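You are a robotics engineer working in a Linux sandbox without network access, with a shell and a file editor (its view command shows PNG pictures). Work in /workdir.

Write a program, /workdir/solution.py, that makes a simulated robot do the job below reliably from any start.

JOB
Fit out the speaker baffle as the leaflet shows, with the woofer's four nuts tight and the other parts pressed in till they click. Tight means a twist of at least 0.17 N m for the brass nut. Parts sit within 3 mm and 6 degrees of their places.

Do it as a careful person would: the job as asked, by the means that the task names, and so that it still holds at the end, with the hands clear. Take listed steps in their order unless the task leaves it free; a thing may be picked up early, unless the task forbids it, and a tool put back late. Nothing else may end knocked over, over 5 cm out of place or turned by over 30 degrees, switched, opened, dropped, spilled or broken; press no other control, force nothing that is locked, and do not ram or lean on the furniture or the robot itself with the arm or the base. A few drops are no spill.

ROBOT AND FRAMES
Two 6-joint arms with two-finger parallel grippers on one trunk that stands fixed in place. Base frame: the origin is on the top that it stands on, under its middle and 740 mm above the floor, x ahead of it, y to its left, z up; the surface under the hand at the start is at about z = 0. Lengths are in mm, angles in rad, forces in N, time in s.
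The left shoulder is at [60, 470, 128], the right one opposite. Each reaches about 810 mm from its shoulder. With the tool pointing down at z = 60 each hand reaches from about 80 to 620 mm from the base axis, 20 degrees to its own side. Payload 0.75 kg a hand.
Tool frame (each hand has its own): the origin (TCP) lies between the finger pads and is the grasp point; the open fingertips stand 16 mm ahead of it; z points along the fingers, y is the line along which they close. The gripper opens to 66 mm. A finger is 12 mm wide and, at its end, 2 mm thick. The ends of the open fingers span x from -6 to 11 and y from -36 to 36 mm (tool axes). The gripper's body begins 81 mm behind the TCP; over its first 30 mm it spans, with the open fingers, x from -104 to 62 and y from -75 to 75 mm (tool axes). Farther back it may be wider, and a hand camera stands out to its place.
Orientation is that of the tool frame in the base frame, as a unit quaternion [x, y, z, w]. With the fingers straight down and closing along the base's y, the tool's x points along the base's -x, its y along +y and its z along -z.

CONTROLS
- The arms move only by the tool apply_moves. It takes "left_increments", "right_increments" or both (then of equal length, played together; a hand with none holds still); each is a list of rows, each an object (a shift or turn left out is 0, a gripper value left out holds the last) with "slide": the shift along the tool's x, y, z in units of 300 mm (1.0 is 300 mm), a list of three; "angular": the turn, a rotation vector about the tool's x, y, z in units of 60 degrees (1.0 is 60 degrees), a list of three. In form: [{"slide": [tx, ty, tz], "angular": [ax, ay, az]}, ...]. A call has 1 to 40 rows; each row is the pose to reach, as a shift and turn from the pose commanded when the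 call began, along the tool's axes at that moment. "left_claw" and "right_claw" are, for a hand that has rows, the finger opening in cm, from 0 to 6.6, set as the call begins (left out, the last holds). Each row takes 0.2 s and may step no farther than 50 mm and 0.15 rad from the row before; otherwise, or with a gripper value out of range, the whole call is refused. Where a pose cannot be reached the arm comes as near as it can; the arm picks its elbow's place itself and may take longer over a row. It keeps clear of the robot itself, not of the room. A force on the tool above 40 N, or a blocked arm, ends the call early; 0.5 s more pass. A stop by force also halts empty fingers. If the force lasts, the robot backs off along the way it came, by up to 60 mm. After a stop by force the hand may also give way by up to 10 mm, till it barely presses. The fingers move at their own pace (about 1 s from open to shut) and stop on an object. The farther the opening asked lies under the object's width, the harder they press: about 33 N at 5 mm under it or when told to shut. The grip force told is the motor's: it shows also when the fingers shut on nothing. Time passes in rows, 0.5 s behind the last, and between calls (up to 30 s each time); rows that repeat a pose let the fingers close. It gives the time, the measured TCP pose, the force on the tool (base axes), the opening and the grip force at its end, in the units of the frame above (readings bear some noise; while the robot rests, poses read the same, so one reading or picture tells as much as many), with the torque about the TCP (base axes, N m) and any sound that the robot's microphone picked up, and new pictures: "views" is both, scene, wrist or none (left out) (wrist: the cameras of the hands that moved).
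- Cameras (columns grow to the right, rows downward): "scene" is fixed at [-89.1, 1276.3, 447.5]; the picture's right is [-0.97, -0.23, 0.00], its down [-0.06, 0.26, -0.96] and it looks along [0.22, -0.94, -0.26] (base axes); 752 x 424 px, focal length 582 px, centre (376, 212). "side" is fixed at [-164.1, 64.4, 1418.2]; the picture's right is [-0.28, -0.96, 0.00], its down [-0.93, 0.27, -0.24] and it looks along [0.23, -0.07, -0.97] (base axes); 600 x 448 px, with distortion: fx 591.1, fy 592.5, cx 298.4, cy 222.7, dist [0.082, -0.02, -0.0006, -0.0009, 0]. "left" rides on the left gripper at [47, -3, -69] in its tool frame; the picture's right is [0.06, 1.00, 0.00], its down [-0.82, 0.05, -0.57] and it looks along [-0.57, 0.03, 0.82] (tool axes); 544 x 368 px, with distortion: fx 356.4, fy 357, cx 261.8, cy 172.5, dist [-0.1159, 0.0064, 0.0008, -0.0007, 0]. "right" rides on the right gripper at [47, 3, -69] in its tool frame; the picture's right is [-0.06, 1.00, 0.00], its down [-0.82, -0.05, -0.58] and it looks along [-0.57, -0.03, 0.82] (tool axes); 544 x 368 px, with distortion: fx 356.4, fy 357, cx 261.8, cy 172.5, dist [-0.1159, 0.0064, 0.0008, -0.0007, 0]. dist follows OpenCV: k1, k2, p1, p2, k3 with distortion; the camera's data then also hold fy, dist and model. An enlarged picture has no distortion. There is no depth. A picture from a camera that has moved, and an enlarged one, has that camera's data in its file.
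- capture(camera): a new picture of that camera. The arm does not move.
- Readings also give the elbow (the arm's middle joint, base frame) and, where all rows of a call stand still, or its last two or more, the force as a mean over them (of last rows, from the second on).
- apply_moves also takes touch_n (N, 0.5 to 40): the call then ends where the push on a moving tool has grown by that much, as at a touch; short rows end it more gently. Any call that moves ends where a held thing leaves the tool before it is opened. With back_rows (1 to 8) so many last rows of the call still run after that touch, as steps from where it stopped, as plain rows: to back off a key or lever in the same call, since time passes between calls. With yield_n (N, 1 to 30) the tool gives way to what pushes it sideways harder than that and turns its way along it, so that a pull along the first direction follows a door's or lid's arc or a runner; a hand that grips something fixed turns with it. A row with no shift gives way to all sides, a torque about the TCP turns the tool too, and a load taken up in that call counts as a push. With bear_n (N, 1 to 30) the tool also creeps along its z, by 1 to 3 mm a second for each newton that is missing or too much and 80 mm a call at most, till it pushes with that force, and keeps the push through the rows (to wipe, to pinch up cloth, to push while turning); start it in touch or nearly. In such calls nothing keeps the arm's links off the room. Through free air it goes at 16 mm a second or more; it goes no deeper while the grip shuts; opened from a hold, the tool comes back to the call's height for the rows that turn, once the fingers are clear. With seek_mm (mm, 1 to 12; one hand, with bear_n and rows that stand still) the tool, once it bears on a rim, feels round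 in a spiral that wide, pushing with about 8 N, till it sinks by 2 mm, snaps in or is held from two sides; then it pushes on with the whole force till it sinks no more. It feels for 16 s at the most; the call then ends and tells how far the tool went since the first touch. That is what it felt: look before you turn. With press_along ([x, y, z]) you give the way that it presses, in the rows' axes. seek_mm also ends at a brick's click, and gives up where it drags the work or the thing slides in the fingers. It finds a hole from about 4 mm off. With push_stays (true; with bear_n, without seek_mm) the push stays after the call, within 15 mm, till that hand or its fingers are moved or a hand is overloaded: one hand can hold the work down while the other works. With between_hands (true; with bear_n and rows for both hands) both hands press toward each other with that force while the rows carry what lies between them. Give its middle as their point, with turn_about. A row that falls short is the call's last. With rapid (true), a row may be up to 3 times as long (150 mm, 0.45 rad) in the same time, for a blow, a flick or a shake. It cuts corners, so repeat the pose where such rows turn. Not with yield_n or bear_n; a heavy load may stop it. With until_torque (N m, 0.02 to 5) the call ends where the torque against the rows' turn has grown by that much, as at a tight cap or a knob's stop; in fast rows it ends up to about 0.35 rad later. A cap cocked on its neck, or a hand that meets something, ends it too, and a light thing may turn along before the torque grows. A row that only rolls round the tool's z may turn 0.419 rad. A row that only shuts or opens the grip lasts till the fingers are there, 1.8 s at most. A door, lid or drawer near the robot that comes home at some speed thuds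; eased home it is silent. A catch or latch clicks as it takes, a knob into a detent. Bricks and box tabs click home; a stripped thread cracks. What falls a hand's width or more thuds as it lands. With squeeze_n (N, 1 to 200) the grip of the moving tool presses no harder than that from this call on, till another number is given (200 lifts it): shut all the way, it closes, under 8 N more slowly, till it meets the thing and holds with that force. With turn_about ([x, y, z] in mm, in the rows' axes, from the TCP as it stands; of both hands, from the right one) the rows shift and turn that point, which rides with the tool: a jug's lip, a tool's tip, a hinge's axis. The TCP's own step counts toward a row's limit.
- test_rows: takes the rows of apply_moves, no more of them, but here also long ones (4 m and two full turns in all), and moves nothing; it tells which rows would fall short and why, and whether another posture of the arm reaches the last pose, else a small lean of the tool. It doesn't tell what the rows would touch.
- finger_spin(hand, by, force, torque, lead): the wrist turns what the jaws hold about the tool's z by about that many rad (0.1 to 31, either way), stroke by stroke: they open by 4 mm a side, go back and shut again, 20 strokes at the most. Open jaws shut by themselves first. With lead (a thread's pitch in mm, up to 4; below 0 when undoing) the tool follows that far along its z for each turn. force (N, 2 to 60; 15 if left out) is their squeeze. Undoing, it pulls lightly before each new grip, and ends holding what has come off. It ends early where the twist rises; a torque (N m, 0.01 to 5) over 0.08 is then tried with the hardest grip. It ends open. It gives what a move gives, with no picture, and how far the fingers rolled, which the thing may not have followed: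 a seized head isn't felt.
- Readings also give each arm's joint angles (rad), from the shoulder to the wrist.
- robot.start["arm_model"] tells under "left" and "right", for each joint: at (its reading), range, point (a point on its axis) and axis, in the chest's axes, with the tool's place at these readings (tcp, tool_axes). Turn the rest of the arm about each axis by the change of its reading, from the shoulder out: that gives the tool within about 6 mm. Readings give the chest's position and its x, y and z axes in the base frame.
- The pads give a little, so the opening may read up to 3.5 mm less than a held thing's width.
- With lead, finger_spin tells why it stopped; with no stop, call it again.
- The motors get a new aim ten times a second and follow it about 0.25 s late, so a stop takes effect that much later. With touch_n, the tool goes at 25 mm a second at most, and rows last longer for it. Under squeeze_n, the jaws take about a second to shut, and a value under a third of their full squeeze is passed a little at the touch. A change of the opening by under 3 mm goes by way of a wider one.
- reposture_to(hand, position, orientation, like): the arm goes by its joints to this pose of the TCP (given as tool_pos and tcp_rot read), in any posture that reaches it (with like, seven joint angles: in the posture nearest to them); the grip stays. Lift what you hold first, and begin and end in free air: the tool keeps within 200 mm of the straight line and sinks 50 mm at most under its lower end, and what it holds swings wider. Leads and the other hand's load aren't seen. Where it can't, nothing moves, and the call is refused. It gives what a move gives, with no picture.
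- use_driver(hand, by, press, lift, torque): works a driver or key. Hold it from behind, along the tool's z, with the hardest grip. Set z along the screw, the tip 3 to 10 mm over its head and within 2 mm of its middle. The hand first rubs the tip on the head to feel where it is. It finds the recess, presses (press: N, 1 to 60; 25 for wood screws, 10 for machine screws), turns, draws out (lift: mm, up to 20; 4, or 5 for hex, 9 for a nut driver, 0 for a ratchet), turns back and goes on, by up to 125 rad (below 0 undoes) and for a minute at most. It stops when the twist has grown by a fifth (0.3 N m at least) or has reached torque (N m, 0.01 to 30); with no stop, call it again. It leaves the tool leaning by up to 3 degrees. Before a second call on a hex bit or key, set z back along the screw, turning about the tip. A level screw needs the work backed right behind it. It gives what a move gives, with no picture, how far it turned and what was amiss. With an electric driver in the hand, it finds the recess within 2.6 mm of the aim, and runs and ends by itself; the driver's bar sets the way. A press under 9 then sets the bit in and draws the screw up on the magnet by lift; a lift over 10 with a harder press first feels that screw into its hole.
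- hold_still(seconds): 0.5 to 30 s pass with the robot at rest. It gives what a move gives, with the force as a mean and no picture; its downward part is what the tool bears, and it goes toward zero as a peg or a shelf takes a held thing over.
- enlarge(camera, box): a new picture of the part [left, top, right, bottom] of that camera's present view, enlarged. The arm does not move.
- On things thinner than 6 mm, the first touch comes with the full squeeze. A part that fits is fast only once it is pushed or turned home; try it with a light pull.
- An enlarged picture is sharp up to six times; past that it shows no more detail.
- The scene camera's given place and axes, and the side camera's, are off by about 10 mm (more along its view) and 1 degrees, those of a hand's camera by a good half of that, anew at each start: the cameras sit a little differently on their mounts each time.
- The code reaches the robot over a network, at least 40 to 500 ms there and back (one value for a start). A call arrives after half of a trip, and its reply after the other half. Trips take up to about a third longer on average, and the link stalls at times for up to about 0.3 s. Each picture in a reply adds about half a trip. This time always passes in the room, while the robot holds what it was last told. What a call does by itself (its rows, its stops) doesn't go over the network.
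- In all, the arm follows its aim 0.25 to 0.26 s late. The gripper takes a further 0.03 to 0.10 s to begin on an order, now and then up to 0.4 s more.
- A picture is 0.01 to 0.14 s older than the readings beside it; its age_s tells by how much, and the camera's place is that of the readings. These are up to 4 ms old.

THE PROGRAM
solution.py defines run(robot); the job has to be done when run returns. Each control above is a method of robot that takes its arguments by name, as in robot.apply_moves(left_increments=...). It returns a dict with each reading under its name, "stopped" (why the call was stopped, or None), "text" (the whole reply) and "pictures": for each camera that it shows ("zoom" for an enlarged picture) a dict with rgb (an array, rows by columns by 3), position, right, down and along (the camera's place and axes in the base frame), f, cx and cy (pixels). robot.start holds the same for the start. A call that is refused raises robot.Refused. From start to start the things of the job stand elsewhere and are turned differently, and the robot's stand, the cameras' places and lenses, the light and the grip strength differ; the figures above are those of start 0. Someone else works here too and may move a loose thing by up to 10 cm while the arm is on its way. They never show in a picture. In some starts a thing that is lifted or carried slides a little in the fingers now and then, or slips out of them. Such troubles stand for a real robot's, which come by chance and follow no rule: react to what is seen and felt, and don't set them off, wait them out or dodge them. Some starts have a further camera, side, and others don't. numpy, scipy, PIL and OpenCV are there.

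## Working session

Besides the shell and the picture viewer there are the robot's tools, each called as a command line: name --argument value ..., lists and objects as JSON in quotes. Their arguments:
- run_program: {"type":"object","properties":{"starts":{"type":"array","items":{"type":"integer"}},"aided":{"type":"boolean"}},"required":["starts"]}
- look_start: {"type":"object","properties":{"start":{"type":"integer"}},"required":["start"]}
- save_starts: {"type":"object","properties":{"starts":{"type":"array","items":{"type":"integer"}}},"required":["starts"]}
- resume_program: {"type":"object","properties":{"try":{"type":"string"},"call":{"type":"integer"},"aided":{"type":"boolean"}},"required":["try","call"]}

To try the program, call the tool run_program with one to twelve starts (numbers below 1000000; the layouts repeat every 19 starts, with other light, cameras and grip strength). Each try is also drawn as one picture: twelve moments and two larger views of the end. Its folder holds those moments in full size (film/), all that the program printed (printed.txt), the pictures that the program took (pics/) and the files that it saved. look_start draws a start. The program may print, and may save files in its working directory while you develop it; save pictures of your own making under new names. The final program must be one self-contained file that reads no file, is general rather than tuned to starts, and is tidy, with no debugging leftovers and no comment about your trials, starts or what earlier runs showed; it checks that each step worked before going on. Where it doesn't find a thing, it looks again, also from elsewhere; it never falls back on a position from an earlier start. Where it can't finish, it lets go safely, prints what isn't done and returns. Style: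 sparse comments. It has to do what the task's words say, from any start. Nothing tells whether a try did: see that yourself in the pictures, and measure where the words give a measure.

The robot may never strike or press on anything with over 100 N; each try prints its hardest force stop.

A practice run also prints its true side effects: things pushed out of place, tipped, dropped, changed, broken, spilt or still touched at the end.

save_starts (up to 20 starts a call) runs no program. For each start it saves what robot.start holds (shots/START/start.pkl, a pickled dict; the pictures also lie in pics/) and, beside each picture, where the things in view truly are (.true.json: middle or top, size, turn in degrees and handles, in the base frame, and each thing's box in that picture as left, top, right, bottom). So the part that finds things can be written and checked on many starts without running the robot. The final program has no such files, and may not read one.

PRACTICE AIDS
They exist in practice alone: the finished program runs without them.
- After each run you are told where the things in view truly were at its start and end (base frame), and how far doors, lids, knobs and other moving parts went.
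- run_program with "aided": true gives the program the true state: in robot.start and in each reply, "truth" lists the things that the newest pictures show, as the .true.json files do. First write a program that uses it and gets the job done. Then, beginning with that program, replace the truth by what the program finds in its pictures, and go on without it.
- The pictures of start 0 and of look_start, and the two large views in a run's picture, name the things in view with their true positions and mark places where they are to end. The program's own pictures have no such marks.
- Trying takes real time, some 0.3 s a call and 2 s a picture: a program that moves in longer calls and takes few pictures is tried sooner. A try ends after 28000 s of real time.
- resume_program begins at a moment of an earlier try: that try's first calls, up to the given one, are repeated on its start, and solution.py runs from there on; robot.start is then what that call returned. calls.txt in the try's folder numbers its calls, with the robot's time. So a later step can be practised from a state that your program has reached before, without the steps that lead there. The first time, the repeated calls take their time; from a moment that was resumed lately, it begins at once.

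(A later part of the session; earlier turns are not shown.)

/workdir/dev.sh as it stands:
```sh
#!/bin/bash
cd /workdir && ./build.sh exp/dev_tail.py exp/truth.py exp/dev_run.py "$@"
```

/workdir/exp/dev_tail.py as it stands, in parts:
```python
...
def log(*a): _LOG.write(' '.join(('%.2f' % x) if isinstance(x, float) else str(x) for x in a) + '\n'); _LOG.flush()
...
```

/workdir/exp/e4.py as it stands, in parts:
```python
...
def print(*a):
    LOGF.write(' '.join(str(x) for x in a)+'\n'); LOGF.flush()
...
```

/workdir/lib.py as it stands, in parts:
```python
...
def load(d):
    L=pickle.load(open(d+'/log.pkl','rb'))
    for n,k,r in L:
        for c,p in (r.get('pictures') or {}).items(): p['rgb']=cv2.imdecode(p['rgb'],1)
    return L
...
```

```bash
cd /workdir; cat src/k_fit.py src/l_job.py
```

```text
class Porter:
    """Picks parts up and sets them down."""

    def __init__(self, scout, planner):
        self.scout, self.planner, self.hands, self.bench = scout, planner, scout.hands, scout.bench
        self.way_back = None

    def inspect(self, part, arm, like):
        """Finds the part's exact pose from close by, and tells how clearly it shows."""
        for arm in [arm] + [other for other in self.hands.arms if other is not arm]:
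            if tool := self.hands.outlook(arm, part, like):
                self.hands.go(arm, tool, claw=OPEN)
                fit = self.scout.recognise(arm.look(part.bounds(20)), part, 20)
                log('  truth', truth(part), now())
                if fit.share > {PORT: 0.42, RESISTOR: 0.55}.get(part.kind, 0.5) and fit.count > 80:
                    part.pose = untwisted(part.kind, fit.pose)
                    return fit.share
                break
        self.scout.find_again(part)
        raise Setback('the %s is not where it was' % part.kind.name)

    def prepare(self, part, slot):
        """A plan for the part, made after a look with the arm that is to take it."""
        picks = self.planner.picks(part)
        plan, seen_by = self.planner.direct(part, slot, picks) or next(iter(picks), None), None
        for _ in range(2):
            arm = plan.arm if plan else min(self.hands.arms, key=lambda arm: norm(arm.linkage.shoulder - part.middle))
            if arm is not seen_by:
                share = self.inspect(part, arm, (part.pose @ plan.grasp).R if plan else None)
                plan, seen_by = self.planner.plan(part, slot), arm
        log(part.kind.name, plan.arm.side, 'final' if plan.final else 'relay', plan.cost, 'lean', 180 - plan.grasp.tilt / DEG, 'to', plan.goal.p, 'tilt', plan.goal.tilt / DEG, 't', now())
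        return plan, share

    def pick(self, part, plan, share):
        arm, kind, tool = plan.arm, part.kind, part.pose @ plan.grasp
        back = -tool.axis * (((tool.p - part.pose @ kind.shape.points) @ tool.axis).max() + TIP + 10)
        self.planner.failed.append(tool)
        self.hands.go(arm, tool.shifted(back), claw=plan.width + 14)
        view = arm.look()
        poses = [part.pose] + slide([view], kind, [part.pose], part.middle, 7, max(0.6, kind.size / 40))
        others = self.bench.screens(part.middle, [part])
        fit = max((view.fit(kind.alone, pose, (10, 7, 5), trust_of((2, 2, 1), (0.3, 0.3, 1.5)), others) for pose in poses), key=merit)
        log(' before grasp', fit.pose.minus(part.pose) * (1, 1, 1, 57, 57, 57), fit.share, fit.count, truth(part))
        draw(view, [(kind.alone, fit.pose, others)], 'pre' + kind.name)
        if fit.count > 20 and fit.share < max(0.3, 0.55 * share):
            raise Setback('the %s has moved' % kind.name)
        part.pose, tool = fit.pose, fit.pose @ plan.grasp
        arm.settle(tool.shifted(back), 2.5)
        arm.line(tool, 7)
        if arm.settle(tool, 1.5) > 4:
            raise Setback('the hand does not get down to the %s' % kind.name)
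        arm.grip(0)
        log(' gripped', arm.opening, 'of', plan.width, tool.minus(arm.tool)[:3], felt(arm))
        if abs(arm.opening - plan.width + 1) > 4:
            arm.grip(plan.width + 4)
            raise Setback('the fingers missed the %s' % kind.name)
        self.planner.failed.pop()
        held = arm.tool.inv() @ part.pose
        closing = held.R @ plan.grasp.R[:, 1] if kind.period else unit(EY - held.axis * held.axis[1])
        R = swing(closing, EY) @ held.R
        arm.load, arm.held = part, Pose(R, held @ (UP * kind.height / 2) * (1, 0, 1) - R[:, 2] * kind.height / 2)
        self.way_back = plan._replace(goal=part.pose)
        arm.line(arm.tool.shifted(UP * 18), 8, rest=0)

    def check_load(self, arm, view):
        """Sees how the part sits in the fingers."""
        kind, tool = arm.load.kind, arm.tool
        trust, pose = trust_of((2, 0.7, 2), (1, 3, 1), tool.R), tool @ arm.held
        fit = view.fit(kind.alone, pose, (14, 8, 5, 4), trust)
        if fit.share < 0.55:
            for x, z, turn in itertools.product((-5, 0, 5), (-4, 0, 4, 8), (-12, 0, 12)):
                slid = tool @ Pose(spin(EY * turn * DEG), (x, 0, z)) @ arm.held
                fit = max(fit, view.fit(kind.alone, slid, (14, 8, 5, 4), trust), key=lambda fit: fit.share * min(fit.count, 40))
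        log(' in hand', (tool.inv() @ fit.pose).minus(arm.held) * (1, 1, 1, 57, 57, 57), (tool.inv() @ fit.pose).p, fit.share, fit.count, arm.opening)
        if fit.share > 0.35:
            arm.held = tool.inv() @ fit.pose
        arm.load.pose = tool @ arm.held

    def release(self, arm, opening):
        arm.relax(claw=opening)
        arm.load = None
        arm.line(arm.tool.shifted(UP * 15 - arm.tool.axis * 35), 12)

    def set_down(self, plan):
        arm, part = plan.arm, plan.arm.load
        points = part.kind.shape.points

        def tool():
            righted = plan.goal @ arm.held.inv()
            return righted if self.bench.clearance(arm, righted, plan.width + 10, part) > 0 else plan.goal @ plan.grasp

        self.hands.go(arm, tool().shifted(UP * 22))
        self.check_load(arm, arm.look())
        lower = (tool() @ arm.held @ points)[:, 2].min() - (plan.goal @ points)[:, 2].min() + 1.5
        arm.line(tool().shifted(-UP * lower), 5, bear=0)
        part.pose = untwisted(part.kind, arm.tool @ arm.held)
        log(' set down', part.pose.p - plan.goal.p, felt(arm))
        self.release(arm, plan.width + 10)

    def recover(self):
        """Leaves the hands empty and raised."""
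        for arm in list(self.hands.out):
            for _ in range(3):
                with contextlib.suppress(Setback):
                    self.put_back(arm)
            arm.load = None
            with contextlib.suppress(Setback):
                arm.relax(claw=arm.opening + 8)
                arm.line(arm.raised(arm.tool, 100), 12)

    def put_back(self, arm):
        if part := arm.load:
            arm.grip(0)
            if arm.opening > 5:
                return self.set_down(self.way_back)
            x, y, _ = below = arm.tool @ arm.held @ (UP * part.kind.height / 2)
            part.pose = resting(part.kind, self.way_back.goal.R, x, y, self.bench.ground(below))
            arm.load, self.scout.dropped = None, True
            log(' DROPPED', part.kind.name, below)


class Fitter:
    """Puts parts into their slots and makes them fast."""

    # The fingers' opening and the point for pressing a part in with the fingertips, where that is not its top with shut fingers.
    BUTTONS = {PORT: (29.5, (0, 0, 66)), CROSSOVER: (41, (0, -3, PLATE)), LARGE_COIL: (16, (0, 0, 22)), SMALL_COIL: (12, (0, 0, 18))}

    def __init__(self, porter):
        self.porter, self.planner, self.hands, self.bench = porter, porter.planner, porter.hands, porter.bench
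        self.least_share = 0.38

    @property
    def clicks(self):
        return sum(arm.snaps - arm.pops for arm in self.hands.arms)

    def sight(self, view, slot):
        """Updates the baffle's pose so that it is exact at the slot."""
        bench, carrier = self.bench, self.bench.carrier(slot)
        on_baffle = carrier.seat or Pose()
        point = carrier.pose @ slot.place.p
        others = bench.screens(point, [bench.baffle] + [part for part in bench.fitted if part.kind is not NUT])
        spans, play = ((7, 5, 3), 0.4) if any(arm.load and arm.load.kind in BULKY for arm in self.hands.arms) else ((14, 8, 5, 4), 1)
        rough = view.fit(bench.assembly, bench.baffle.pose, spans, trust_of(vec(2.5, 2.5, 1) * play, vec(0.3, 0.3, 0.7) * play), others)
        if rough.count > 50 and rough.share < self.least_share:
            self.least_share *= 0.9
            log(' CARRIER LOST', rough.share, rough.count)
            draw(view, [(bench.assembly, rough.pose, others)], 'lost' + slot.kind.name)
            raise Astray('the baffle is not where it was')
        bench.move_baffle(rough.pose)
        others = bench.screens(point, [carrier])
        fit = view.fit(carrier.kind.alone, carrier.pose, (4, 3), trust_of((0.7, 0.7, 0.3), (0.1, 0.1, 0.3)), others)
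        exact, level = fit.pose @ slot.place.p, flat(0, 0, 0, (fit.pose @ on_baffle.inv()).yaw)
        bench.move_baffle(level.shifted(exact - level @ on_baffle @ slot.place.p))
        log(' carrier', exact - point, 'yaw', level.yaw / DEG, 'z', bench.baffle.pose.p[2], rough.share, rough.count, fit.share, fit.count)
        draw(view, [(carrier.kind.alone, fit.pose, others)] + [(a.load.kind.alone, a.load.pose, ()) for a in self.hands.arms if a.load], 'hover' + slot.kind.name)

    def preview(self, slot, plan):
        """Sights the slot with the empty hand, from where a bulky part will hide it."""
        tool = self.bench.carrier(slot).pose @ plan.goal @ plan.grasp
        self.hands.go(plan.arm, plan.arm.raised(tool.shifted(UP * (slot.travel + 30)), 85), claw=OPEN)
        self.sight(plan.arm.look(), slot)

    def insert(self, slot, plan):
        """Puts the held part into its slot and lets go of it."""
        arm, part, carrier = plan.arm, plan.arm.load, self.bench.carrier(slot)
        planned = (carrier.pose @ plan.goal @ plan.grasp).R

        def goal(height):
            place = carrier.pose @ plan.goal @ flat(0, 0, height, twist / part.kind.radius)
            if part.kind.period:
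                return place @ arm.held.inv()
            R = swing(planned @ arm.held.axis, UP) @ planned
            return Pose(R, place.p - R @ arm.held.p)

        def offset():
            return (arm.tool @ arm.held).p - (carrier.pose @ plan.goal).p

        for twist, height in ((0, 30), (1.2, 15), (-1.2, 15)):
            self.hands.go(arm, goal(slot.travel + height))
            for lower in (6, 4):
                view = arm.look()
                self.porter.check_load(arm, view)
                if lower == 4 or part.kind not in BULKY:
                    self.sight(view, slot)
                if self.bench.clearance(arm, goal(0), plan.width + 4, part) < -0.5:
                    raise Setback('the %s sits askew in the fingers' % part.kind.name)
                arm.line(goal(slot.travel + lower), 8)
            arm.settle(goal(slot.travel + 4), 0.8)
            log(' hover', offset(), goal(0).minus(arm.tool)[3:] * 57, felt(arm))
            if self.sink(arm, slot, goal, offset):
                part.seat = (carrier.seat or Pose()) @ plan.goal
                self.bench.move_baffle(self.bench.baffle.pose)
                with contextlib.suppress(Setback):
                    self.porter.release(arm, plan.width + 10)
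                arm.load = None
                return
            arm.line(arm.tool.shifted(UP * (slot.travel + 6 - offset()[2])), 4)
        self.planner.failed.append(goal(0))
        raise Setback('the %s does not go in' % part.kind.name)

    def sink(self, arm, slot, goal, offset):
        """Lowers the part in short steps, bearing the harder the longer it sticks; tells whether it is in.
        Coils are let go on their posts, since a hand that holds a seated coil pries the crossover board off."""
        end = slot.travel - 7 if slot.kind in COILS else 0
        rim, force, sought = max(slot.travel - 4.5, 2) + 3 * (slot.kind in CAPACITORS), 0, False
        for _ in range(25):
            (x, y, height), snaps = offset(), arm.snaps
            if height < end + 1.2 and slot.kind in COILS or height < rim and force > (4 if slot.kind in UNCLIPPED + COILS else 24):
                break
            if height > rim and force > 9:
                if sought:
                    break
                arm.relax()
                arm.feel_in()
                force, sought = 0, True
                log('  sought', offset(), felt(arm))
            else:
                guided = np.clip(vec(x, y, 0), -1.5, 1.5) * (height < rim)
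                arm.line(goal(max(height - 3.5, min(height - 0.5, end))).shifted(guided), bear=force)
                log('  lowered', offset(), felt(arm), 'bear', force)
                force = 0 if offset()[2] < height - 1.2 and height > 4 else force * 1.3 + 2.5
            if arm.opening < 5:
                raise Setback('the %s has slipped out' % slot.kind.name)
            if arm.snaps > snaps and offset()[2] < 1.5:
                return True
        return offset()[2] < max(rim, end + 1.2)

    def review(self, arm, slot, part):
        """Looks at a fitted part; tells how clearly it shows in its place, and how far over that it stands."""
        view = arm.look()
        self.sight(view, slot)
        fit = view.fit(part.kind.alone, part.pose, (10, 7, 4), trust_of((0.5, 0.5, 3), 0.5), self.bench.screens(part.middle, [part]))
        log(' review', part.pose.inv() @ fit.pose.p, fit.share, fit.count, truth(part), truth(self.bench.baffle))
        draw(view, [(part.kind.alone, fit.pose, ())], 'review' + part.kind.name)
        return fit.share, fit.pose.p[2] - part.pose.p[2]

    def press(self, slot, part):
        """Presses on a fitted part with the fingertips till it clicks."""
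        opening, point = self.BUTTONS.get(part.kind, (0, UP * part.kind.height))
        arm, tool = self.planner.touch(part, point, opening)
        on_part, snaps = part.pose.inv() @ tool, arm.snaps
        self.hands.go(arm, tool.shifted(UP * 30), claw=max(opening, 30))
        height = max(self.review(arm, slot, part)[1], 0)
        tool = part.pose @ on_part
        arm.line(tool.shifted(UP * (height + 5)), 8, claw=opening, rest=3)
        arm.settle(tool.shifted(UP * (height + 4)), 1.2)
        for force in (0, 0, 3, 6, 10, 15, 21, 27):
            height = arm.tool.p[2] - tool.p[2]
            if arm.snaps == snaps or height > 2.5:
                arm.line(tool.shifted(UP * max(height - 3, min(height - 0.5, 0))), bear=force)
                log('  fingertips', force, arm.tool.p - tool.p, felt(arm))
        arm.relax()
        arm.line(arm.tool.shifted(UP * 35), 8)

    def screw(self, slot, nut):
        """Runs a nut down its stud by strokes of the wrist, then tightens it."""
        play = 29
        arm, tool = self.planner.touch(nut, UP * 3.5, play)

        def grasp(off_axis=0.0):
            R = swing(arm.tool.axis, -UP) @ arm.tool.R
            return Pose(R, nut.pose @ (UP * 3.5) - R @ vec(off_axis, 0, TIP))

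        rolls = [(self.bench.clearance(arm, tool @ flat(0, 0, 0, roll - arm.solve(tool)[5]), play + 6, nut) > 0, roll)
                 for roll in np.linspace(-2.8, 2.8, 29)]
        free = max(([roll for _, roll in run] for clear, run in itertools.groupby(rolls, lambda r: r[0]) if clear), key=len, default=[0])
        first, last = free[0], free[-1]
        if last - first < 1.5:
            self.planner.failed.append(tool)
            raise Setback('there is no room to turn the nut')
        self.hands.go(arm, tool.shifted(UP * 30), claw=play)
        self.review(arm, slot, nut)
        arm.line(grasp(), 7)
        log(' screw', arm.side, first, last, now())
        snug, stops, slips = False, 0, 0
        for stroke in range(round(110 / (last - first)) + 12):
            arm.roll(max(first, min(arm.q[5], last - 1.2) - 0.2) if snug else first, 0.41, 2, claw=play)
            if snug:
                height = self.review(arm, slot, nut)[1]
            arm.settle(grasp(2.5 * snug), 1.2 if snug else 1.6, 1)
            start = arm.q[5]
            log('  stroke from', arm.tool.p - grasp().p, 'q5', start, felt(arm))
            if snug:
                stopped = arm.roll(start + 1.1, 0.05, 5, claw=0, until_torque=max(0.2, 0.28 - 0.02 * slips))
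            else:
                if stroke % 9 == 0:
                    arm.grip(0)
                    arm.push(5)
                stopped = arm.roll(last, 0.41 if nut.turned < 30 else 0.2, 4, claw=0, until_torque=0.12)
            nut.turned += arm.q[5] - start
            log('  tighten' if snug else '  turn', nut.turned, arm.tool.p - grasp().p, 'q5', arm.q[5], felt(arm))
            if stroke % 9 == 0:
                arm.relax()
            if arm.opening < 8:
                raise Setback('the nut is not between the fingers')
            stops = stops + 1 if 'torque' in stopped else 0
            slips += snug and not stops and nut.turned > 36
            snug = stops > 0
            if stops == 3:
                if nut.turned > 30 or height < -2.5:
                    return self.porter.release(arm, play)
                arm.roll(first, 0.2, 0)
                nut.turned, snug, stops = 0.0, False, 0
        raise Setback('the nut does not come tight')


class Job:
    """Works through the leaflet's steps."""

    def __init__(self, robot):
        arms = [Arm(robot, side) for side in ('left', 'right')]
        self.bench = Bench(arms)
        self.hands = Hands(arms, self.bench)
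        self.scout = Scout(self.hands)
        self.porter = Porter(self.scout, Planner(self.bench, arms))
        self.fitter = Fitter(self.porter)
        self.placed, self.done, self.silent = [], 0, []
        self.heights = itertools.cycle([(300, 260), (400, 350), (340,)])

    def persist(self, tries, step, *args):
        for tries_left in range(tries - 1, -1, -1):
            try:
                return step(*args)
            except Setback as setback:
                log('SETBACK', setback, now(), last_text())
                self.porter.recover()
                if not tries_left:
                    raise
                if isinstance(setback, Astray):
                    self.scout.find_baffle_again()

    def place(self, slot):
        """Takes a part to its slot, by way of other places if need be."""
        if not self.bench.loose(slot.kind):
            self.scout.find_rest(next(self.heights))
        target = self.bench.carrier(slot).pose @ slot.place.p
        part = min(self.bench.loose(slot.kind), key=lambda part: norm(part.middle - target), default=None)
        if not part:
            raise Setback('the %s was not found' % slot.kind.name)
        for _ in range(4):
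            plan, share = self.porter.prepare(part, slot)
            if plan.final and part.kind in BULKY:
                self.fitter.preview(slot, plan)
            self.porter.pick(part, plan, share)
            if plan.final:
                return self.fit(slot, part, plan)
            self.porter.set_down(plan)
        raise Setback('the %s cannot be brought to its place' % slot.kind.name)

    def fit(self, slot, part, plan):
        clicks, share, height = self.fitter.clicks, 1, 0
        self.fitter.insert(slot, plan)
        with contextlib.suppress(Astray):
            share, height = self.fitter.review(plan.arm, slot, part)
        if self.fitter.clicks <= clicks and (share < 0.35 or height > 5):
            part.seat = None
            raise Setback('the %s is not in its place' % slot.kind.name)
        return part

    def secure(self):
        """Presses parts again while a click is missing or undone: first the latest and what carries it, then the others."""
        clipped = [(slot, part) for slot, part in self.placed[::-1] if slot.kind not in UNCLIPPED]
        carrier = [(slot, part) for slot, part in clipped[1:] if slot.kind is CROSSOVER]
        for slot, part in (clipped[:1] + carrier) * 2 + clipped[1:]:
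            if self.fitter.clicks + len(self.silent) < len(clipped):
                with contextlib.suppress(Setback):
                    self.persist(2, self.fitter.press, slot, part)
        if self.fitter.clicks + len(self.silent) < len(clipped):
            self.silent.append(clipped[0][1].kind.name)

    def work(self):
        self.persist(3, self.scout.survey)
        if self.scout.missing():
            self.scout.find_rest(next(self.heights))
        log('surveyed', now(), 'missing', [kind.name for kind in self.scout.missing()], survey_report(self))
        for slot in STEPS:
            part = self.persist(10, self.place, slot)
            self.placed.append((slot, part))
            if slot.kind is NUT:
                self.persist(4, self.fitter.screw, slot, part)
            self.secure()
            self.done += 1
            log('DONE', slot.kind.name, 'clicks', self.fitter.clicks, now())

    def stand_clear(self):
        for arm in list(self.hands.out):
            with contextlib.suppress(Setback):
                self.persist(2, self.hands.park, arm)


def run(robot):
    job = Job(robot)
    try:
        job.work()
    except Setback as setback:
        print('Stopped, because %s. Not done: %s.' % (setback, ', '.join(slot.kind.name for slot in STEPS[job.done:])))
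    job.stand_clear()
    if job.silent:
        print('No click was heard from: %s.' % ', '.join(job.silent))
    elif job.done == len(STEPS):
        print('The baffle is fitted out.')
```

```bash
cd /workdir; cat exp/dev_tail.py exp/truth.py exp/dev_run.py exp/res.py exp/e10.py tmp/r1.py
```

```text
# ---------------- dev harness ----------------
import pickle, time as _time
np.set_printoptions(precision=1, suppress=True, linewidth=170)
_LOG = open('out.txt', 'w'); _REC = []; _TRUTH = {}
def log(*a): _LOG.write(' '.join(('%.2f' % x) if isinstance(x, float) else str(x) for x in a) + '\n'); _LOG.flush()
def dump(): pickle.dump(_REC, open('log.pkl', 'wb'))
class Spy:
    def __init__(s, robot): s._r = robot; s.start = robot.start; s.Refused = robot.Refused; s.truth = list(robot.start.get('truth') or []); s.rec('start', {}, robot.start)
    def rec(s, n, k, r):
        q = dict(r)
        if r.get('pictures'):
            q['pictures'] = {c: dict(p, rgb=cv2.imencode('.png', p['rgb'])[1]) for c, p in r['pictures'].items()}
            s.truth = r.get('truth') or []
        _REC.append((n, {a: b for a, b in k.items()}, q))
    def __getattr__(s, n):
        def f(**k):
            r = getattr(s._r, n)(**k); s.rec(n, k, r); return r
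        return f
def draw(view, items, name):
    im = view.rgb[:, :, ::-1].astype(np.uint8).copy(); m = view.blind > 0; im[m] = im[m] // 2 + np.uint8([50, 0, 50])
    for k, (pieces, pose, others) in enumerate(items):
        for x, y in view.edges(pieces, pose, others)[1]: cv2.circle(im, (int(x * 8), int(y * 8)), 7, [(0, 0, 255), (0, 255, 0), (255, 0, 255), (255, 255, 0)][k % 4], -1, cv2.LINE_AA, 3)
    cv2.imwrite('o_%03d_%s.jpg' % (len(_REC), name.replace(' ', '_')), im)

_VIEWS = []
def trace(arm, view, q): view.rgb is arm.lens["rgb"] or _VIEWS.append(dict(i=len(_REC) - 1, side=arm.side, q=q, R=view.pose.R, p=view.pose.p, errors=arm.errors.copy(), opening=arm.opening, load=arm.load and arm.load.kind.name))
def now(): return next(r['time'] for n, k, r in _REC[::-1] if 'time' in r)
def dump(): pickle.dump(_REC, open('log.pkl', 'wb')); pickle.dump(_VIEWS, open('views.pkl', 'wb'))
def txt(r): return ' | '.join(l for l in r['text'].split('\n') if not l.startswith(('left', 'right', 'chest', 'time', 'truth', 'stops so far'))).replace('; the commanded pose is now the measured one', ';=')[:300]

NAMES = {'speaker baffle': BAFFLE, 'speaker board': BOARD, **{s.kind.name: s.kind for s in STEPS}}
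def true_thing(t):
    k = NAMES[t['name']]; R = spin(UP * t['yaw'] * DEG) @ spin(EX * (t['tilt'] if t['tilt'] > 60 else 0) * DEG)
    return Thing(k, untwisted(k, Pose(R, np.array(t['centre']) - R[:, 2] * k.height / 2)))
def all_truth():
    T = {}
    for n, k, r in _REC:
        now_ = [t for t in r.get('truth') or [] if t['name'] in NAMES]
        for t in now_:
            same = [k for k, u in T.items() if u['name'] == t['name'] and (t['name'] != 'brass nut' or norm(np.subtract(u['centre'], t['centre'])) < 15)]
            T[same[0] if same else len(T)] = t
    return list(T.values())

_SPY = [None]
def truth(thing):
    c = [t for t in _SPY[0].truth if NAMES.get(t['name']) is thing.kind]
    t = min(c, key=lambda t: norm(thing.middle - t['centre'])) if c else None
    return t and 'T%s tilt %s yaw %s' % ([round(x) for x in t['centre']], t['tilt'], round(t['yaw']))
def last_text(): return txt(next(r for n, k, r in _REC[::-1] if 'time' in r))
def felt(arm):
    r = next(r for n, k, r in _REC[::-1] if 'time' in r)
    return 'F%s Mz %.2f w %.1f/%.0f t %.0f %s' % (np.array(r[arm.side + '_contact_force']), r[arm.side + '_moment'][2], arm.opening, r[arm.side + '_finger_force'], r['time'], txt(r).replace('\n', ' ')[:200])
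def survey_report(job):
    T = all_truth(); out = []
    _VIEWS.append({'survey': len(_REC), 'errors': {a.side: a.errors for a in job.hands.arms}, 'baffle': (job.bench.baffle.pose.R, job.bench.baffle.pose.p), 'board': (job.bench.board.pose.R, job.bench.board.pose.p)})
    for a in job.hands.arms: log(a.side, a.errors[:3], a.errors[3:11] / DEG, a.errors[11:14], a.errors[14:] / DEG)
    for p in job.bench.things:
        e = min([norm((p.middle - t['centre'])[:2]) for t in T if NAMES[t['name']] is p.kind] or [-1])
        if e > 8: out.append((p.kind.name, round(e)))
    return 'off', out
_run = run
def run(robot):
    _SPY[0] = Spy(robot)
    try: _run(_SPY[0]); log('END', now())
    except Exception:
        import traceback; log(traceback.format_exc()); print(traceback.format_exc())
    dump()

def restore(robot, src, call, done):
    """done = number of finished steps"""
    src = '/workdir/runs/' + src
    L = pickle.load(open(src + '/log.pkl', 'rb'))[:call + 1]; V = pickle.load(open(src + '/views.pkl', 'rb'))
    start = L[0][2]
    for p in start['pictures'].values(): p['rgb'] = cv2.imdecode(p['rgb'], 1)
    class R:
        Refused = robot.Refused
        def __getattr__(s, n): return getattr(robot, n)
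    r = R(); r.start = start
    spy = _SPY[0] = Spy(r)
    job = Job(spy); b = job.bench
    S = next(v for v in V if 'survey' in v)
    last = next(x[2] for x in L[::-1] if 'time' in x[2])
    for a in job.hands.arms: a.errors = S['errors'][a.side]; a.read(last)
    job.hands.out = [a for a in job.hands.arms if a.tool.p[2] < 330]
    b.baffle = Thing(BAFFLE, Pose(*S['baffle'])); b.lay_board(Pose(*S['board']))
    T = {}
    first = None
    for n, k, x in L:
        for t in x.get('truth') or []:
            if t['name'] not in NAMES: continue
            if t['name'] == 'speaker baffle' and first is None: first = t
            same = [i for i, u in T.items() if u['name'] == t['name'] and (t['name'] != 'brass nut' or norm(np.subtract(u['centre'], t['centre'])) < 15)]
            T[same[0] if same else len(T)] = t
    T = list(T.values()); tb = next(t for t in T if t['name'] == 'speaker baffle')
    off = (b.baffle.pose.p - first['centre']) * (1, 1, 0)
    b.baffle.pose = flat(*(off + tb['centre'])[:2], b.baffle.pose.p[2], b.baffle.pose.yaw + (tb['yaw'] - first['yaw']) * DEG)
    for i, slot in enumerate(STEPS):
        if i < done:
            p = Thing(slot.kind, Pose()); p.seat = (b.carrier(slot).seat or Pose()) @ slot.place; b.parts.append(p); job.placed.append((slot, p))
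        elif slot.kind is not NUT:
            p = true_thing(next(t for t in T if NAMES[t['name']] is slot.kind)); p.pose = p.pose.shifted(off); b.parts.append(p)
    if done < 5:
        T = [t for t in T[::-1] if t['name'] == 'brass nut' and t['centre'][2] < 30][:5 - max(done, 1)]
        for t in T: p = true_thing(t); p.pose = p.pose.shifted(off); b.parts.append(p)
    b.move_baffle(b.baffle.pose); job.done = done
    job.hands.arms[0].snaps = sum(s.kind not in UNCLIPPED for s in STEPS[:done])
    return job
def run(robot):
    try: experiment(robot); log('END', now())
    except Exception:
        import traceback; log(traceback.format_exc()); print(traceback.format_exc())
    dump()

def experiment(robot):
    spy = _SPY[0] = Spy(robot)
    job = Job(spy); arm = job.hands.arms[1]; job.hands.park(job.hands.arms[0])
    rng = np.random.default_rng(1); out = []
    for spot in ((380, -95), (240, -90), (320, -290), (280, 30), (400, -330)):
        tool = Pose(aim(0.8), (*spot, 135))
        for name, step, rows, gain in (('a', 2, 1, 0), ('b', 2, 1, 0.5), ('c', 3, 2, 0.5), ('d', 3, 2, 0.8), ('e', 1.5, 1, 0.3)) * 2:
            arm.line(tool.shifted(UP * 45 + rng.normal(size=3) * 8), 25)
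            arm.line(tool.shifted(UP * 22), 8)
            way = arm.joints(tool) - arm.joints(tool.shifted(UP * 10))
            lead = np.where(np.abs(way) > 0.004, np.sign(way) * arm.SLACK, np.clip(arm.lag, -arm.SLACK, arm.SLACK))
            level = arm.tool.p[2] - 135; trace_ = []
            while level > 0:
                h = arm.tool.p[2] - 135
                lead = lead + gain * (arm.joints(tool.shifted(UP * h)) - arm.q)
                arm.command([arm.joints(tool.shifted(UP * (level - step * (i + 1) / rows))) + lead for i in range(rows)])
                level -= step
                trace_.append(np.r_[level, arm.tool.minus(tool)])
            out.append((spot, name, np.array(trace_)))
    pickle.dump(out, open('ramp.pkl', 'wb'))
import pickle,numpy as np,sys,collections
np.set_printoptions(precision=1,suppress=True,linewidth=170)
for d in sys.argv[1:]:
    O=pickle.load(open(d+'/ramp.pkl','rb')); R=collections.defaultdict(list)
    for spot,name,t in O: R[name].append(t)
    for name,T in R.items():
        late=np.vstack([t[t[:,0]<12] for t in T]); lat=np.hypot(late[:,1],late[:,2]); first=np.array([np.hypot(*t[0,1:3]) for t in T])
        dz=np.concatenate([np.diff(t[:,3]) for t in T])
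        print(d[-7:],name,'first %.2f late rms %.2f p90 %.2f max %.2f'%(first.mean(),np.sqrt((lat**2).mean()),np.percentile(lat,90),lat.max()),'zlag %.1f±%.1f'%((late[:,3]-late[:,0]).mean(),(late[:,3]-late[:,0]).std()),'ang %.2f'%(np.linalg.norm(late[:,4:],axis=1).mean()*57),'dz',np.percentile(dz,[2,50,98]))
for spot,name,t in O[:5]: print(name); print(t[:,1:4].T)
```

```bash
cd /workdir; sed -i 's/for spot in ((380, -95), (240, -90), (320, -290), (280, 30), (400, -330)):/for spot in ((380, -95), (240, -90), (320, -290), (300, -20)):/; s/^    pickle.dump(out, open(.ramp.pkl., .wb.))/        pickle.dump(out, open("ramp.pkl", "wb"))/' exp/e10.py; tail -5 exp/e10.py; ./dev.sh exp/res.py exp/e10.py; cat src/d_view.py
```

```text
                arm.command([arm.joints(tool.shifted(UP * (level - step * (i + 1) / rows))) + lead for i in range(rows)])
                level -= step
                trace_.append(np.r_[level, arm.tool.minus(tool)])
            out.append((spot, name, np.array(trace_)))
        pickle.dump(out, open("ramp.pkl", "wb"))
1998 solution.py


class View:
    """A picture with its lens, its camera's pose and the pixels that the fingers cover."""

    def __init__(self, picture, pose):
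        self.rgb, self.pose = picture['rgb'], pose
        self.f = vec(picture['f'], picture.get('fy', picture['f']))
        self.centre = vec(picture['cx'], picture['cy']) - 0.5
        self.dist = np.array(picture.get('dist', np.zeros(5)), float)
        self.size = vec(*self.rgb.shape[1::-1])
        self.blind = np.zeros(self.rgb.shape[:2], np.uint8)

    @property
    @functools.lru_cache(4)
    def tone(self):
        return np.sqrt(self.rgb.astype(np.float32) + 4) * 16

    def lens(self, local):
        xy = local[..., :2] / np.maximum(local[..., 2:], 1.0)
        x, y = xy[..., 0], xy[..., 1]
        r2 = np.minimum(x * x + y * y, 2.0)
        k1, k2, p1, p2, _ = self.dist
        gain = 1 + k1 * r2 + k2 * r2 * r2
        bent = [x * gain + 2 * p1 * x * y + p2 * (r2 + 2 * x * x), y * gain + 2 * p2 * x * y + p1 * (r2 + 2 * y * y)]
        return np.stack(bent, -1) * self.f + self.centre

    def pixels(self, points):
        return self.lens((points - self.pose.p) @ self.pose.R)

    def rays(self, pixels):
        xy = (np.reshape(pixels, (-1, 1, 2)) - self.centre) / self.f
        xy = cv2.undistortPoints(xy, np.eye(3), self.dist)[:, 0]
        return np.c_[xy, np.ones(len(xy))] @ self.pose.R.T

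    def ground(self, pixels, z):
        rays = self.rays(pixels)
        return self.pose.p + rays * ((z - self.pose.p[2]) / np.minimum(rays[:, 2:], -0.05))

    def grain(self, point):
        """Millimetres a pixel at that point."""
        return (point - self.pose.p) @ self.pose.axis / self.f[0]

    def cover(self, points):
        hull = cv2.convexHull(np.clip(self.pixels(points), -2e4, 2e4).round().astype(np.int32))
        cv2.fillConvexPoly(self.blind, hull, 1)

    def sees(self, pixels, margin=2):
        inside = ((pixels > margin) & (pixels < self.size - 1 - margin)).all(-1)
        i = np.where(inside[..., None], pixels, 0).round().astype(int)
        return inside & (self.blind[i[..., 1], i[..., 0]] == 0)

    def sample(self, image, pixels):
        pixels = pixels.astype(np.float32)
        return cv2.remap(image, pixels[..., 0], pixels[..., 1], cv2.INTER_LINEAR, borderMode=cv2.BORDER_REPLICATE)

    def colours(self, points):
        """The logarithms of red, green and blue at those of the points that are in view."""
        pixels = self.pixels(points)
        x, y = pixels[self.sees(pixels)].round().astype(int).T
        return np.log(self.rgb[y, x] + 8.0)

    def edges(self, pieces, pose, others=()):
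        """The visible edge points of rigidly joined pieces, their pixels and their directions there."""
        placed = [(shape, pose @ place) for shape, place in pieces]
        all_points, all_tangents = [], []
        for shape, place in placed:
            points, tangents = shape.outline(place.inv() @ self.pose.p)
            points, tangents = place @ points, tangents @ place.R.T
            seen = self.sees(self.pixels(points))
            for other, at in placed + list(others):
                if other is not shape or at is not place:
                    back = at.inv()
                    seen &= ~other.hides(back @ points, back @ self.pose.p, 0.7)
            all_points.append(points[seen])
            all_tangents.append(tangents[seen])
        points = np.vstack(all_points)
        pixels = self.pixels(points)
        along = self.pixels(points + 0.01 * np.vstack(all_tangents)) - pixels
        return points, pixels, along / (np.linalg.norm(along, axis=1, keepdims=True) + 1e-12)

    def steps(self, pixels, along, span):
        """Offsets and strengths of the picture's edges across each model edge."""
        across = along[:, ::-1] * (1, -1)
        offsets = np.arange(-span - 2, span + 3)
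        line = pixels[:, None] + offsets[:, None] * across[:, None]
        tones = [self.sample(self.tone, line + k * along[:, None]) for k in (-1.5, 0, 1.5)]
        tone = sum(tones) / 3
        step = np.linalg.norm(tone[:, 2:] - tone[:, :-2], axis=2) / 3.46
        askew = (np.linalg.norm(tones[2] - tones[0], axis=2)[:, 2:-2] / 5.2) ** 2
        a, b, c = step[:, :-2], step[:, 1:-1], step[:, 2:]
        peak = (b >= a) & (b > c) & self.sees(line[:, 2:-2], 1)
        where = offsets[2:-2] + 0.5 * (a - c) / np.minimum(a - 2 * b + c, -1e-6) * peak
        return across, where, peak * sum(b ** 2 / (b ** 2 + 3 * askew + soft ** 2) for soft in (2, 6)) / 2

    def fit(self, pieces, pose, spans, trust, others=(), prior=None):
        """Pulls a model's edges onto the picture's; trust is the information matrix of the prior pose."""
        prior = prior or pose
        for span in spans:
            points, pixels, along = self.edges(pieces, pose, others)
            if len(points) < 8:
                return Fit(pose, 0.0, 0, np.zeros((6, 6)))
            across, where, power = self.steps(pixels, along, span)
            pull = np.stack([((self.pixels(points + 0.01 * e) - pixels) * across).sum(1) / 0.01 for e in np.eye(3)], 1)
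            J = np.hstack([pull, np.cross(points - pose.p, pull)])
            step, off = np.zeros(6), pose.minus(prior)
            for sigma in np.geomspace(span / 2, max(span / 6, 0.6), 5):
                miss = where - (J @ step)[:, None]
                near = power * np.exp(-0.5 * (miss / sigma) ** 2)
                total = near.sum(1)
                weight = total / (total + 0.2) / (sigma ** 2 + 1)
                info = J.T @ (J * weight[:, None])
                error = (near * miss).sum(1) / (total + 1e-9)
                step += np.linalg.solve(info + trust, J.T @ (weight * error) - trust @ (off + step))
            pose = pose.nudged(step)
        hits = (power * np.exp(-0.5 * ((where - (J @ step)[:, None]) / (span / 3)) ** 2)).max(1)
        return Fit(pose, hits.mean(), len(points), info)

    def plan(self, image, centre, half, cell):
        """The image as it lies on the level plane through centre, in cells, and which of them are in view."""
        steps = np.arange(-half, half + 1) * cell
        pixels = self.pixels(centre + np.stack(np.broadcast_arrays(steps, steps[:, None], 0), -1))
        blur = 0.4 * cell * self.f[0] / max(norm(centre - self.pose.p), 100)
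        return self.sample(cv2.GaussianBlur(image, (0, 0), min(blur, 2.5)), pixels), self.sees(pixels)

    def ridges(self, centre, half, cell):
        """The doubled directions of the edges on that plane, and where it is in view."""
        tone, seen = self.plan(self.tone, centre, half, cell)
        seen = cv2.erode(seen.astype(np.uint8), np.ones((3, 3)))
        gx, gy = cv2.Sobel(tone, -1, 1, 0) / 8, cv2.Sobel(tone, -1, 0, 1) / 8
        scale = seen / ((gx * gx + gy * gy).sum(2) + 25)
        maps = np.dstack([(gy * gy - gx * gx).sum(2) * scale, -2 * (gx * gy).sum(2) * scale, seen])
        return cv2.GaussianBlur(maps.astype(np.float32), (0, 0), 0.8)


def cast(points, eye, centre):
    """Where points appear on the level plane through centre, from there."""
    rays = points - eye
    return (eye - centre + rays * (centre[2] - eye[2]) / np.minimum(rays[:, 2:], -20))[:, :2]


def stencil_of(shape, pose, eye, centre, half, cell):
    """The counterpart of a view's ridges for a model."""
    points, tangents = shape.outline(pose.inv() @ eye)
    a, b = cast(pose @ points, eye, centre), cast(pose @ (points + 0.01 * tangents), eye, centre)
    turn = 2 * np.arctan2(*(b - a).T[::-1])
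    x, y = np.clip(np.round(a / cell).astype(int) + half, 0, 2 * half).T
    stencil = np.zeros((2 * half + 1, 2 * half + 1, 3), np.float32)
    np.add.at(stencil, (y, x), np.c_[np.cos(turn), np.sin(turn), np.full(len(turn), -0.15)])
    return stencil


def slide(views, kind, poses, centre, reach, cell):
    """Shifts each pose over the bench, by up to reach, to where its edges fit the views best; the best first."""
    half, w = math.ceil((kind.radius + 0.7 * kind.height) / cell), round(reach / cell)
    maps = [view.ridges(centre, half + w, cell) for view in views]
    shape = kind.shape if cell < 1 else kind.rough
    play = np.ones((3, 3) if len(views) > 1 else (1, 1))
    found = []
    for pose in poses:
        score = sum(cv2.dilate(cv2.matchTemplate(ridges, stencil_of(shape, pose, view.pose.p, centre, half, cell), cv2.TM_CCORR), play)
                    for view, ridges in zip(views, maps))
        _, best, _, (x, y) = cv2.minMaxLoc(score)
        found.append((best, pose.shifted(vec(x - w, y - w, 0) * cell)))
    return [pose for _, pose in sorted(found, key=lambda f: -f[0])]


Fit = namedtuple('Fit', 'pose share count info')


def merit(fit):
    return (fit.share - 0.33) * fit.count


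def trust_of(shift, turn, axes=np.eye(3)):
    """An information matrix from the spreads of shift (mm) and turn (degrees) along these axes."""
    root = np.kron(np.eye(2), axes) / np.r_[np.broadcast_to(shift, 3), np.broadcast_to(turn, 3) * DEG]
    return root @ root.T


def consensus(pose, fits, trust):
    """The pose that agrees best with several fits."""
    pull = sum(fit.info @ fit.pose.minus(pose) for fit in fits)
    return pose.nudged(np.linalg.solve(sum(fit.info for fit in fits) + trust, pull))
```

run_program --starts '[0,3]' --aided true

```text
start 0: the program ran to its end; ended at 492 s after 524 calls; force stops 0; side effects: none; picture: runs/017_start0/film.png
truly, at the start (base frame, mm): speaker baffle middle [315.0, 80.0, 29.0], turned -90.0 degrees; woofer middle [375.0, 345.0, 38.0], turned -86.0 degrees; brass nut middle [196.0, 457.0, 10.0], turned -167.0 degrees; brass nut middle [141.0, 351.0, 9.0], turned 54.0 degrees; brass nut middle [258.0, 485.0, 9.0], turned -165.0 degrees; brass nut middle [260.0, 382.0, 18.0], turned -78.0 degrees; tweeter middle [121.0, -329.0, 16.0], turned -14.0 degrees; port tube middle [314.0, -362.0, 33.0], turned -6.0 degrees; crossover board middle [342.0, -140.0, 22.0], turned -90.0 degrees; large coil middle [342.0, -210.0, 20.0], turned -90.0 degrees; small coil middle [250.0, -274.0, 18.0], turned -165.0 degrees; large capacitor middle [357.0, -285.0, 26.0], turned 50.0 degrees; small capacitor middle [439.0, -3.0, 22.0], turned 18.0 degrees; resistor middle [136.0, -248.0, 8.0], turned 1.0 degrees; speaker board middle [330.0, 80.0, 5.0], turned -90.0 degrees; speaker leaflet middle [580.0, 50.0, 133.0], turned -93.0 degrees
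truly, at the end (base frame, mm): speaker baffle middle [315.0, 80.0, 29.0], turned -90.0 degrees; woofer middle [375.0, 345.0, 38.0], turned -86.0 degrees; brass nut middle [196.0, 457.0, 10.0], turned -167.0 degrees; brass nut middle [141.0, 351.0, 9.0], turned 54.0 degrees; brass nut middle [258.0, 485.0, 9.0], turned -165.0 degrees; brass nut middle [260.0, 382.0, 18.0], turned -78.0 degrees; tweeter middle [121.0, -329.0, 16.0], turned -14.0 degrees; port tube middle [314.0, -362.0, 33.0], turned -6.0 degrees; crossover board middle [342.0, -140.0, 22.0], turned -90.0 degrees; large coil middle [342.0, -210.0, 20.0], turned -90.0 degrees; small coil middle [250.0, -274.0, 18.0], turned -165.0 degrees; large capacitor middle [357.0, -285.0, 26.0], turned 50.0 degrees; small capacitor middle [439.0, -3.0, 22.0], turned 18.0 degrees; resistor middle [136.0, -248.0, 8.0], turned 1.0 degrees; speaker board middle [330.0, 80.0, 5.0], turned -90.0 degrees; speaker leaflet middle [580.0, 50.0, 133.0], turned -93.0 degrees

start 3: the program ran to its end; ended at 643 s after 517 calls; force stops 0; side effects: none; picture: runs/017_start3/film.png
truly, at the start (base frame, mm): speaker baffle middle [265.0, 180.0, 29.0], turned -90.0 degrees; woofer middle [325.0, 445.0, 38.0], turned -86.0 degrees; brass nut middle [197.0, 478.0, 18.0], turned -2.0 degrees; brass nut middle [65.0, 607.0, 9.0], turned 178.0 degrees; brass nut middle [389.0, 272.0, 18.0], turned -170.0 degrees; brass nut middle [247.0, 555.0, 18.0], turned 121.0 degrees; tweeter middle [363.0, -115.0, 25.0], turned -90.0 degrees; port tube middle [33.0, -198.0, 33.0], turned -129.0 degrees; crossover board middle [292.0, -40.0, 22.0], turned -90.0 degrees; large coil middle [250.0, -314.0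, 11.0], turned 149.0 degrees; small coil middle [302.0, -135.0, 18.0], turned -127.0 degrees; large capacitor middle [245.0, -168.0, 26.0], turned -90.0 degrees; small capacitor middle [192.0, -226.0, 13.0], turned -140.0 degrees; resistor middle [303.0, -184.0, 17.0], turned 159.0 degrees; speaker leaflet middle [534.0, 215.0, 133.0], turned -93.0 degrees; speaker board middle [280.0, 180.0, 5.0], turned -90.0 degrees
truly, at the end (base frame, mm): speaker baffle middle [265.0, 180.0, 29.0], turned -90.0 degrees; woofer middle [325.0, 445.0, 38.0], turned -86.0 degrees; brass nut middle [197.0, 478.0, 18.0], turned -2.0 degrees; brass nut middle [65.0, 607.0, 9.0], turned 178.0 degrees; brass nut middle [389.0, 272.0, 18.0], turned -170.0 degrees; brass nut middle [247.0, 555.0, 18.0], turned 121.0 degrees; tweeter middle [363.0, -115.0, 25.0], turned -90.0 degrees; port tube middle [33.0, -198.0, 33.0], turned -129.0 degrees; crossover board middle [292.0, -40.0, 22.0], turned -90.0 degrees; large coil middle [250.0, -314.0, 11.0], turned 149.0 degrees; small coil middle [302.0, -135.0, 18.0], turned -127.0 degrees; large capacitor middle [245.0, -168.0, 26.0], turned -90.0 degrees; small capacitor middle [192.0, -226.0, 13.0], turned -140.0 degrees; resistor middle [303.0, -184.0, 17.0], turned 159.0 degrees; speaker board middle [280.0, 180.0, 5.0], turned -90.0 degrees; speaker leaflet middle [534.0, 215.0, 133.0], turned -93.0 degrees
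```

```bash
cd /workdir; python3 tmp/r1.py runs/017_start0 runs/017_start3
```

```text
_start0 a first 1.24 late rms 1.75 p90 2.53 max 3.49 zlag 0.8±2.5 ang 0.41 dz [-4.1 -1.8 -0.1]
_start0 b first 1.22 late rms 0.69 p90 0.93 max 1.46 zlag 0.0±5.6 ang 0.29 dz [-4.2 -1.4  0.1]
_start0 c first 0.90 late rms 0.92 p90 1.17 max 2.57 zlag -1.2±6.4 ang 0.29 dz [-6.6 -3.   1.2]
_start0 d first 1.07 late rms 0.79 p90 1.34 max 2.25 zlag -0.8±4.6 ang 0.27 dz [-5.9 -2.7  0.2]
_start0 e first 1.20 late rms 0.77 p90 1.19 max 1.40 zlag -2.0±4.6 ang 0.28 dz [-3.9 -1.4  0.1]
_start3 a first 0.94 late rms 1.00 p90 1.34 max 1.57 zlag 1.3±2.2 ang 0.37 dz [-3.  -1.8 -0.1]
_start3 b first 1.01 late rms 0.79 p90 1.22 max 2.10 zlag 1.8±4.8 ang 0.27 dz [-4.1 -1.6  0.9]
_start3 c first 1.12 late rms 0.67 p90 0.96 max 1.58 zlag 1.3±4.9 ang 0.28 dz [-6.2 -2.7 -0.1]
_start3 d first 0.94 late rms 0.67 p90 1.03 max 1.57 zlag 2.2±6.5 ang 0.26 dz [-6.6 -2.5  0.2]
_start3 e first 0.79 late rms 0.51 p90 0.78 max 0.99 zlag 0.3±5.4 ang 0.26 dz [-3.6 -1.3  0. ]
a
[[ 0.6  0.6  0.5  0.5  0.9  0.7  0.8  0.5  0.9]
 [-0.4 -0.7 -1.  -1.2 -0.8 -1.1 -0.7 -0.9 -0.4]
 [15.1 14.  12.4 10.1 10.1  9.   8.6  6.7  6.6]]
b
[[-0.2  0.   0.5  0.6  0.7  0.4  0.3 -0.  -0.7 -0.8 -0.7 -0.8 -0.5  0.   0.3]
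 [-0.4 -0.2 -0.  -0.1  0.  -0.1  0.3  0.4  0.4  0.3  0.3  0.1  0.3 -0.   0.1]
 [25.1 24.  22.4 18.9 17.1 15.8 11.3  9.5  7.   5.5  4.5  2.9  1.6  0.  -1. ]]
c
[[ 1.2  0.7  0.9 -0.1 -0.2 -0.3 -0.6 -0.5]
 [ 0.2 -0.5 -0.4 -0.4  0.1  0.3  0.3  0.6]
 [21.2 17.5 16.  15.2 13.3 11.2 10.8  9.8]]
d
[[-0.9 -0.4  0.3  1.3 -0.3 -0.   0.1]
 [ 0.2  0.8 -0.3 -0.9  0.1 -0.1  0. ]
 [17.5 16.8 15.6 13.2 13.1 12.3 12.1]]
e
[[-0.2 -0.8  1.2  1.4  1.4  1.   1.   0.6  0.1  0.5 -0.3 -0.1  0.4  0.   0.1  0.  -0.1  0.1]
 [-1.3 -1.6 -0.3 -0.1 -0.4 -0.5 -0.4  0.1 -0.1 -0.2 -0.5 -0.1 -0.  -0.2 -0.1 -0.5 -0.2  0.2]
 [21.9 19.  18.6 18.3 16.7 15.  12.   7.9  5.1  4.4  1.9  1.5  1.  -1.1 -1.4 -3.2 -6.3 -7.6]]
```

```bash
cd /workdir; cat > tmp/r2.py <<'E'
import pickle,numpy as np,sys
np.set_printoptions(precision=1,suppress=True,linewidth=200)
for d in sys.argv[1:]:
    L=pickle.load(open(d+'/log.pkl','rb')); seq=[]; out=[]
    for n,k,r in L:
        if n!='apply_moves' or 'right_increments' not in k: continue
        rows=k['right_increments']
        if len(rows)<=2: seq.append(np.r_[r['right_tool_pos'][2],r['right_contact_force']])
        else:
            if len(seq)>5: out.append(np.array(seq))
            seq=[]
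    for s in out[::5]:
        print('z ',s[:,0]); print('Fz',s[:,3]); print()
E
python3 tmp/r2.py runs/017_start0 runs/017_start3
```

```text
z  [150.8 150.6 148.4 148.4 146.  145.1 141.4 141.3 138.8]
Fz [2.1 1.7 1.4 2.4 1.8 2.2 2.  2.3 1.8]

z  [150.6 149.2 146.3 144.9 145.  144.8 143.  141.7]
Fz [1.  1.8 1.5 1.4 1.5 1.8 0.6 1.4]

z  [160.2 157.9 155.6 153.7 151.5 150.1 148.4 146.6 144.6 142.8 140.8 139.  136.9]
Fz [2.4 2.8 2.4 2.5 3.  2.2 2.7 2.6 1.8 2.4 2.  2.9 2.2]

z  [157.1 155.8 153.8 152.1 149.3 146.6 145.  143.1 141.2 139.3 137.4 136.5]
Fz [1.9 1.9 2.4 2.8 2.4 1.8 1.6 2.5 3.4 3.  2.9 3.3]

z  [157.6 155.2 153.3 151.9 149.1 147.6 146.  143.4 141.9 139.6 136.9]
Fz [2.5 2.9 1.9 2.4 1.9 2.2 1.5 2.5 1.7 2.3 2.5]

z  [155.5 153.6 151.9 150.2 148.3 146.9 144.1 142.1 140.4 138.9 137.2]
Fz [0.  1.2 2.1 3.4 3.3 2.8 3.  2.3 3.2 2.8 2.4]

z  [151.5 149.8 149.3 149.  148.3 145.1 143.1 142.3 170.9]
Fz [ 3.   2.3  1.1  2.1  2.5  1.7  2.7  1.5 -3.6]

z  [160.6 160.4 158.1 153.1 152.1 149.6 145.7 143.4 141.7 141.5 139.9 138.  136.4 135.  130.7]
Fz [2.9 2.  3.9 1.4 2.1 2.6 3.1 2.3 3.1 2.6 2.  3.1 1.4 2.4 2.9]

z  [152.3 151.2 149.6 147.3 147.3 146.2 145.8 143.9 143.8]
Fz [2.4 2.3 1.8 0.7 1.6 1.7 1.5 1.1 1.8]

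z  [152.5 151.2 150.  149.5 147.5 145.3 143.7 141.9 141.1]
Fz [1.3 2.4 1.1 1.3 1.1 1.5 1.6 1.8 2. ]

z  [158.6 157.3 156.  154.6 151.6 150.4 148.3 145.8 143.6 142.3 139.8 137.5 136.3]
Fz [1.5 1.5 2.9 2.9 1.9 1.6 2.4 2.8 2.5 3.  3.4 2.2 2.4]

z  [157.5 156.2 155.8 154.3 152.2 150.4 148.3 146.6 144.7 142.4 140.3 138.2 136.5]
Fz [1.5 2.3 2.4 2.9 2.2 2.9 3.2 2.8 2.5 2.7 2.9 2.6 2.8]

z  [156.6 154.8 153.  151.  148.1 146.9 144.7 143.2 140.7 138.4 137.4]
Fz [3.1 2.7 2.7 3.3 2.6 2.7 2.9 2.2 2.5 2.2 3.8]

z  [157.  155.  153.1 151.2 149.  147.  145.2 143.3 141.8 139.5 137.7 135.4]
Fz [1.7 2.3 2.5 2.8 2.6 2.4 2.6 2.5 3.8 2.9 3.8 1.4]

z  [151.7 150.1 147.5 147.5 146.1 145.3 144.4 141.9 140.1]
Fz [2.7 2.6 1.7 2.1 2.  2.2 2.4 1.  2.2]

z  [160.1 157.6 157.2 155.8 152.5 151.1 150.2 147.2 146.2 145.1 143.2 140.2 138.1 135.6 134.7]
Fz [-1.9 -1.7  1.6  2.1  2.1  2.   3.4  2.8  3.   1.2  2.2  2.2  2.3  3.1  2.4]
```

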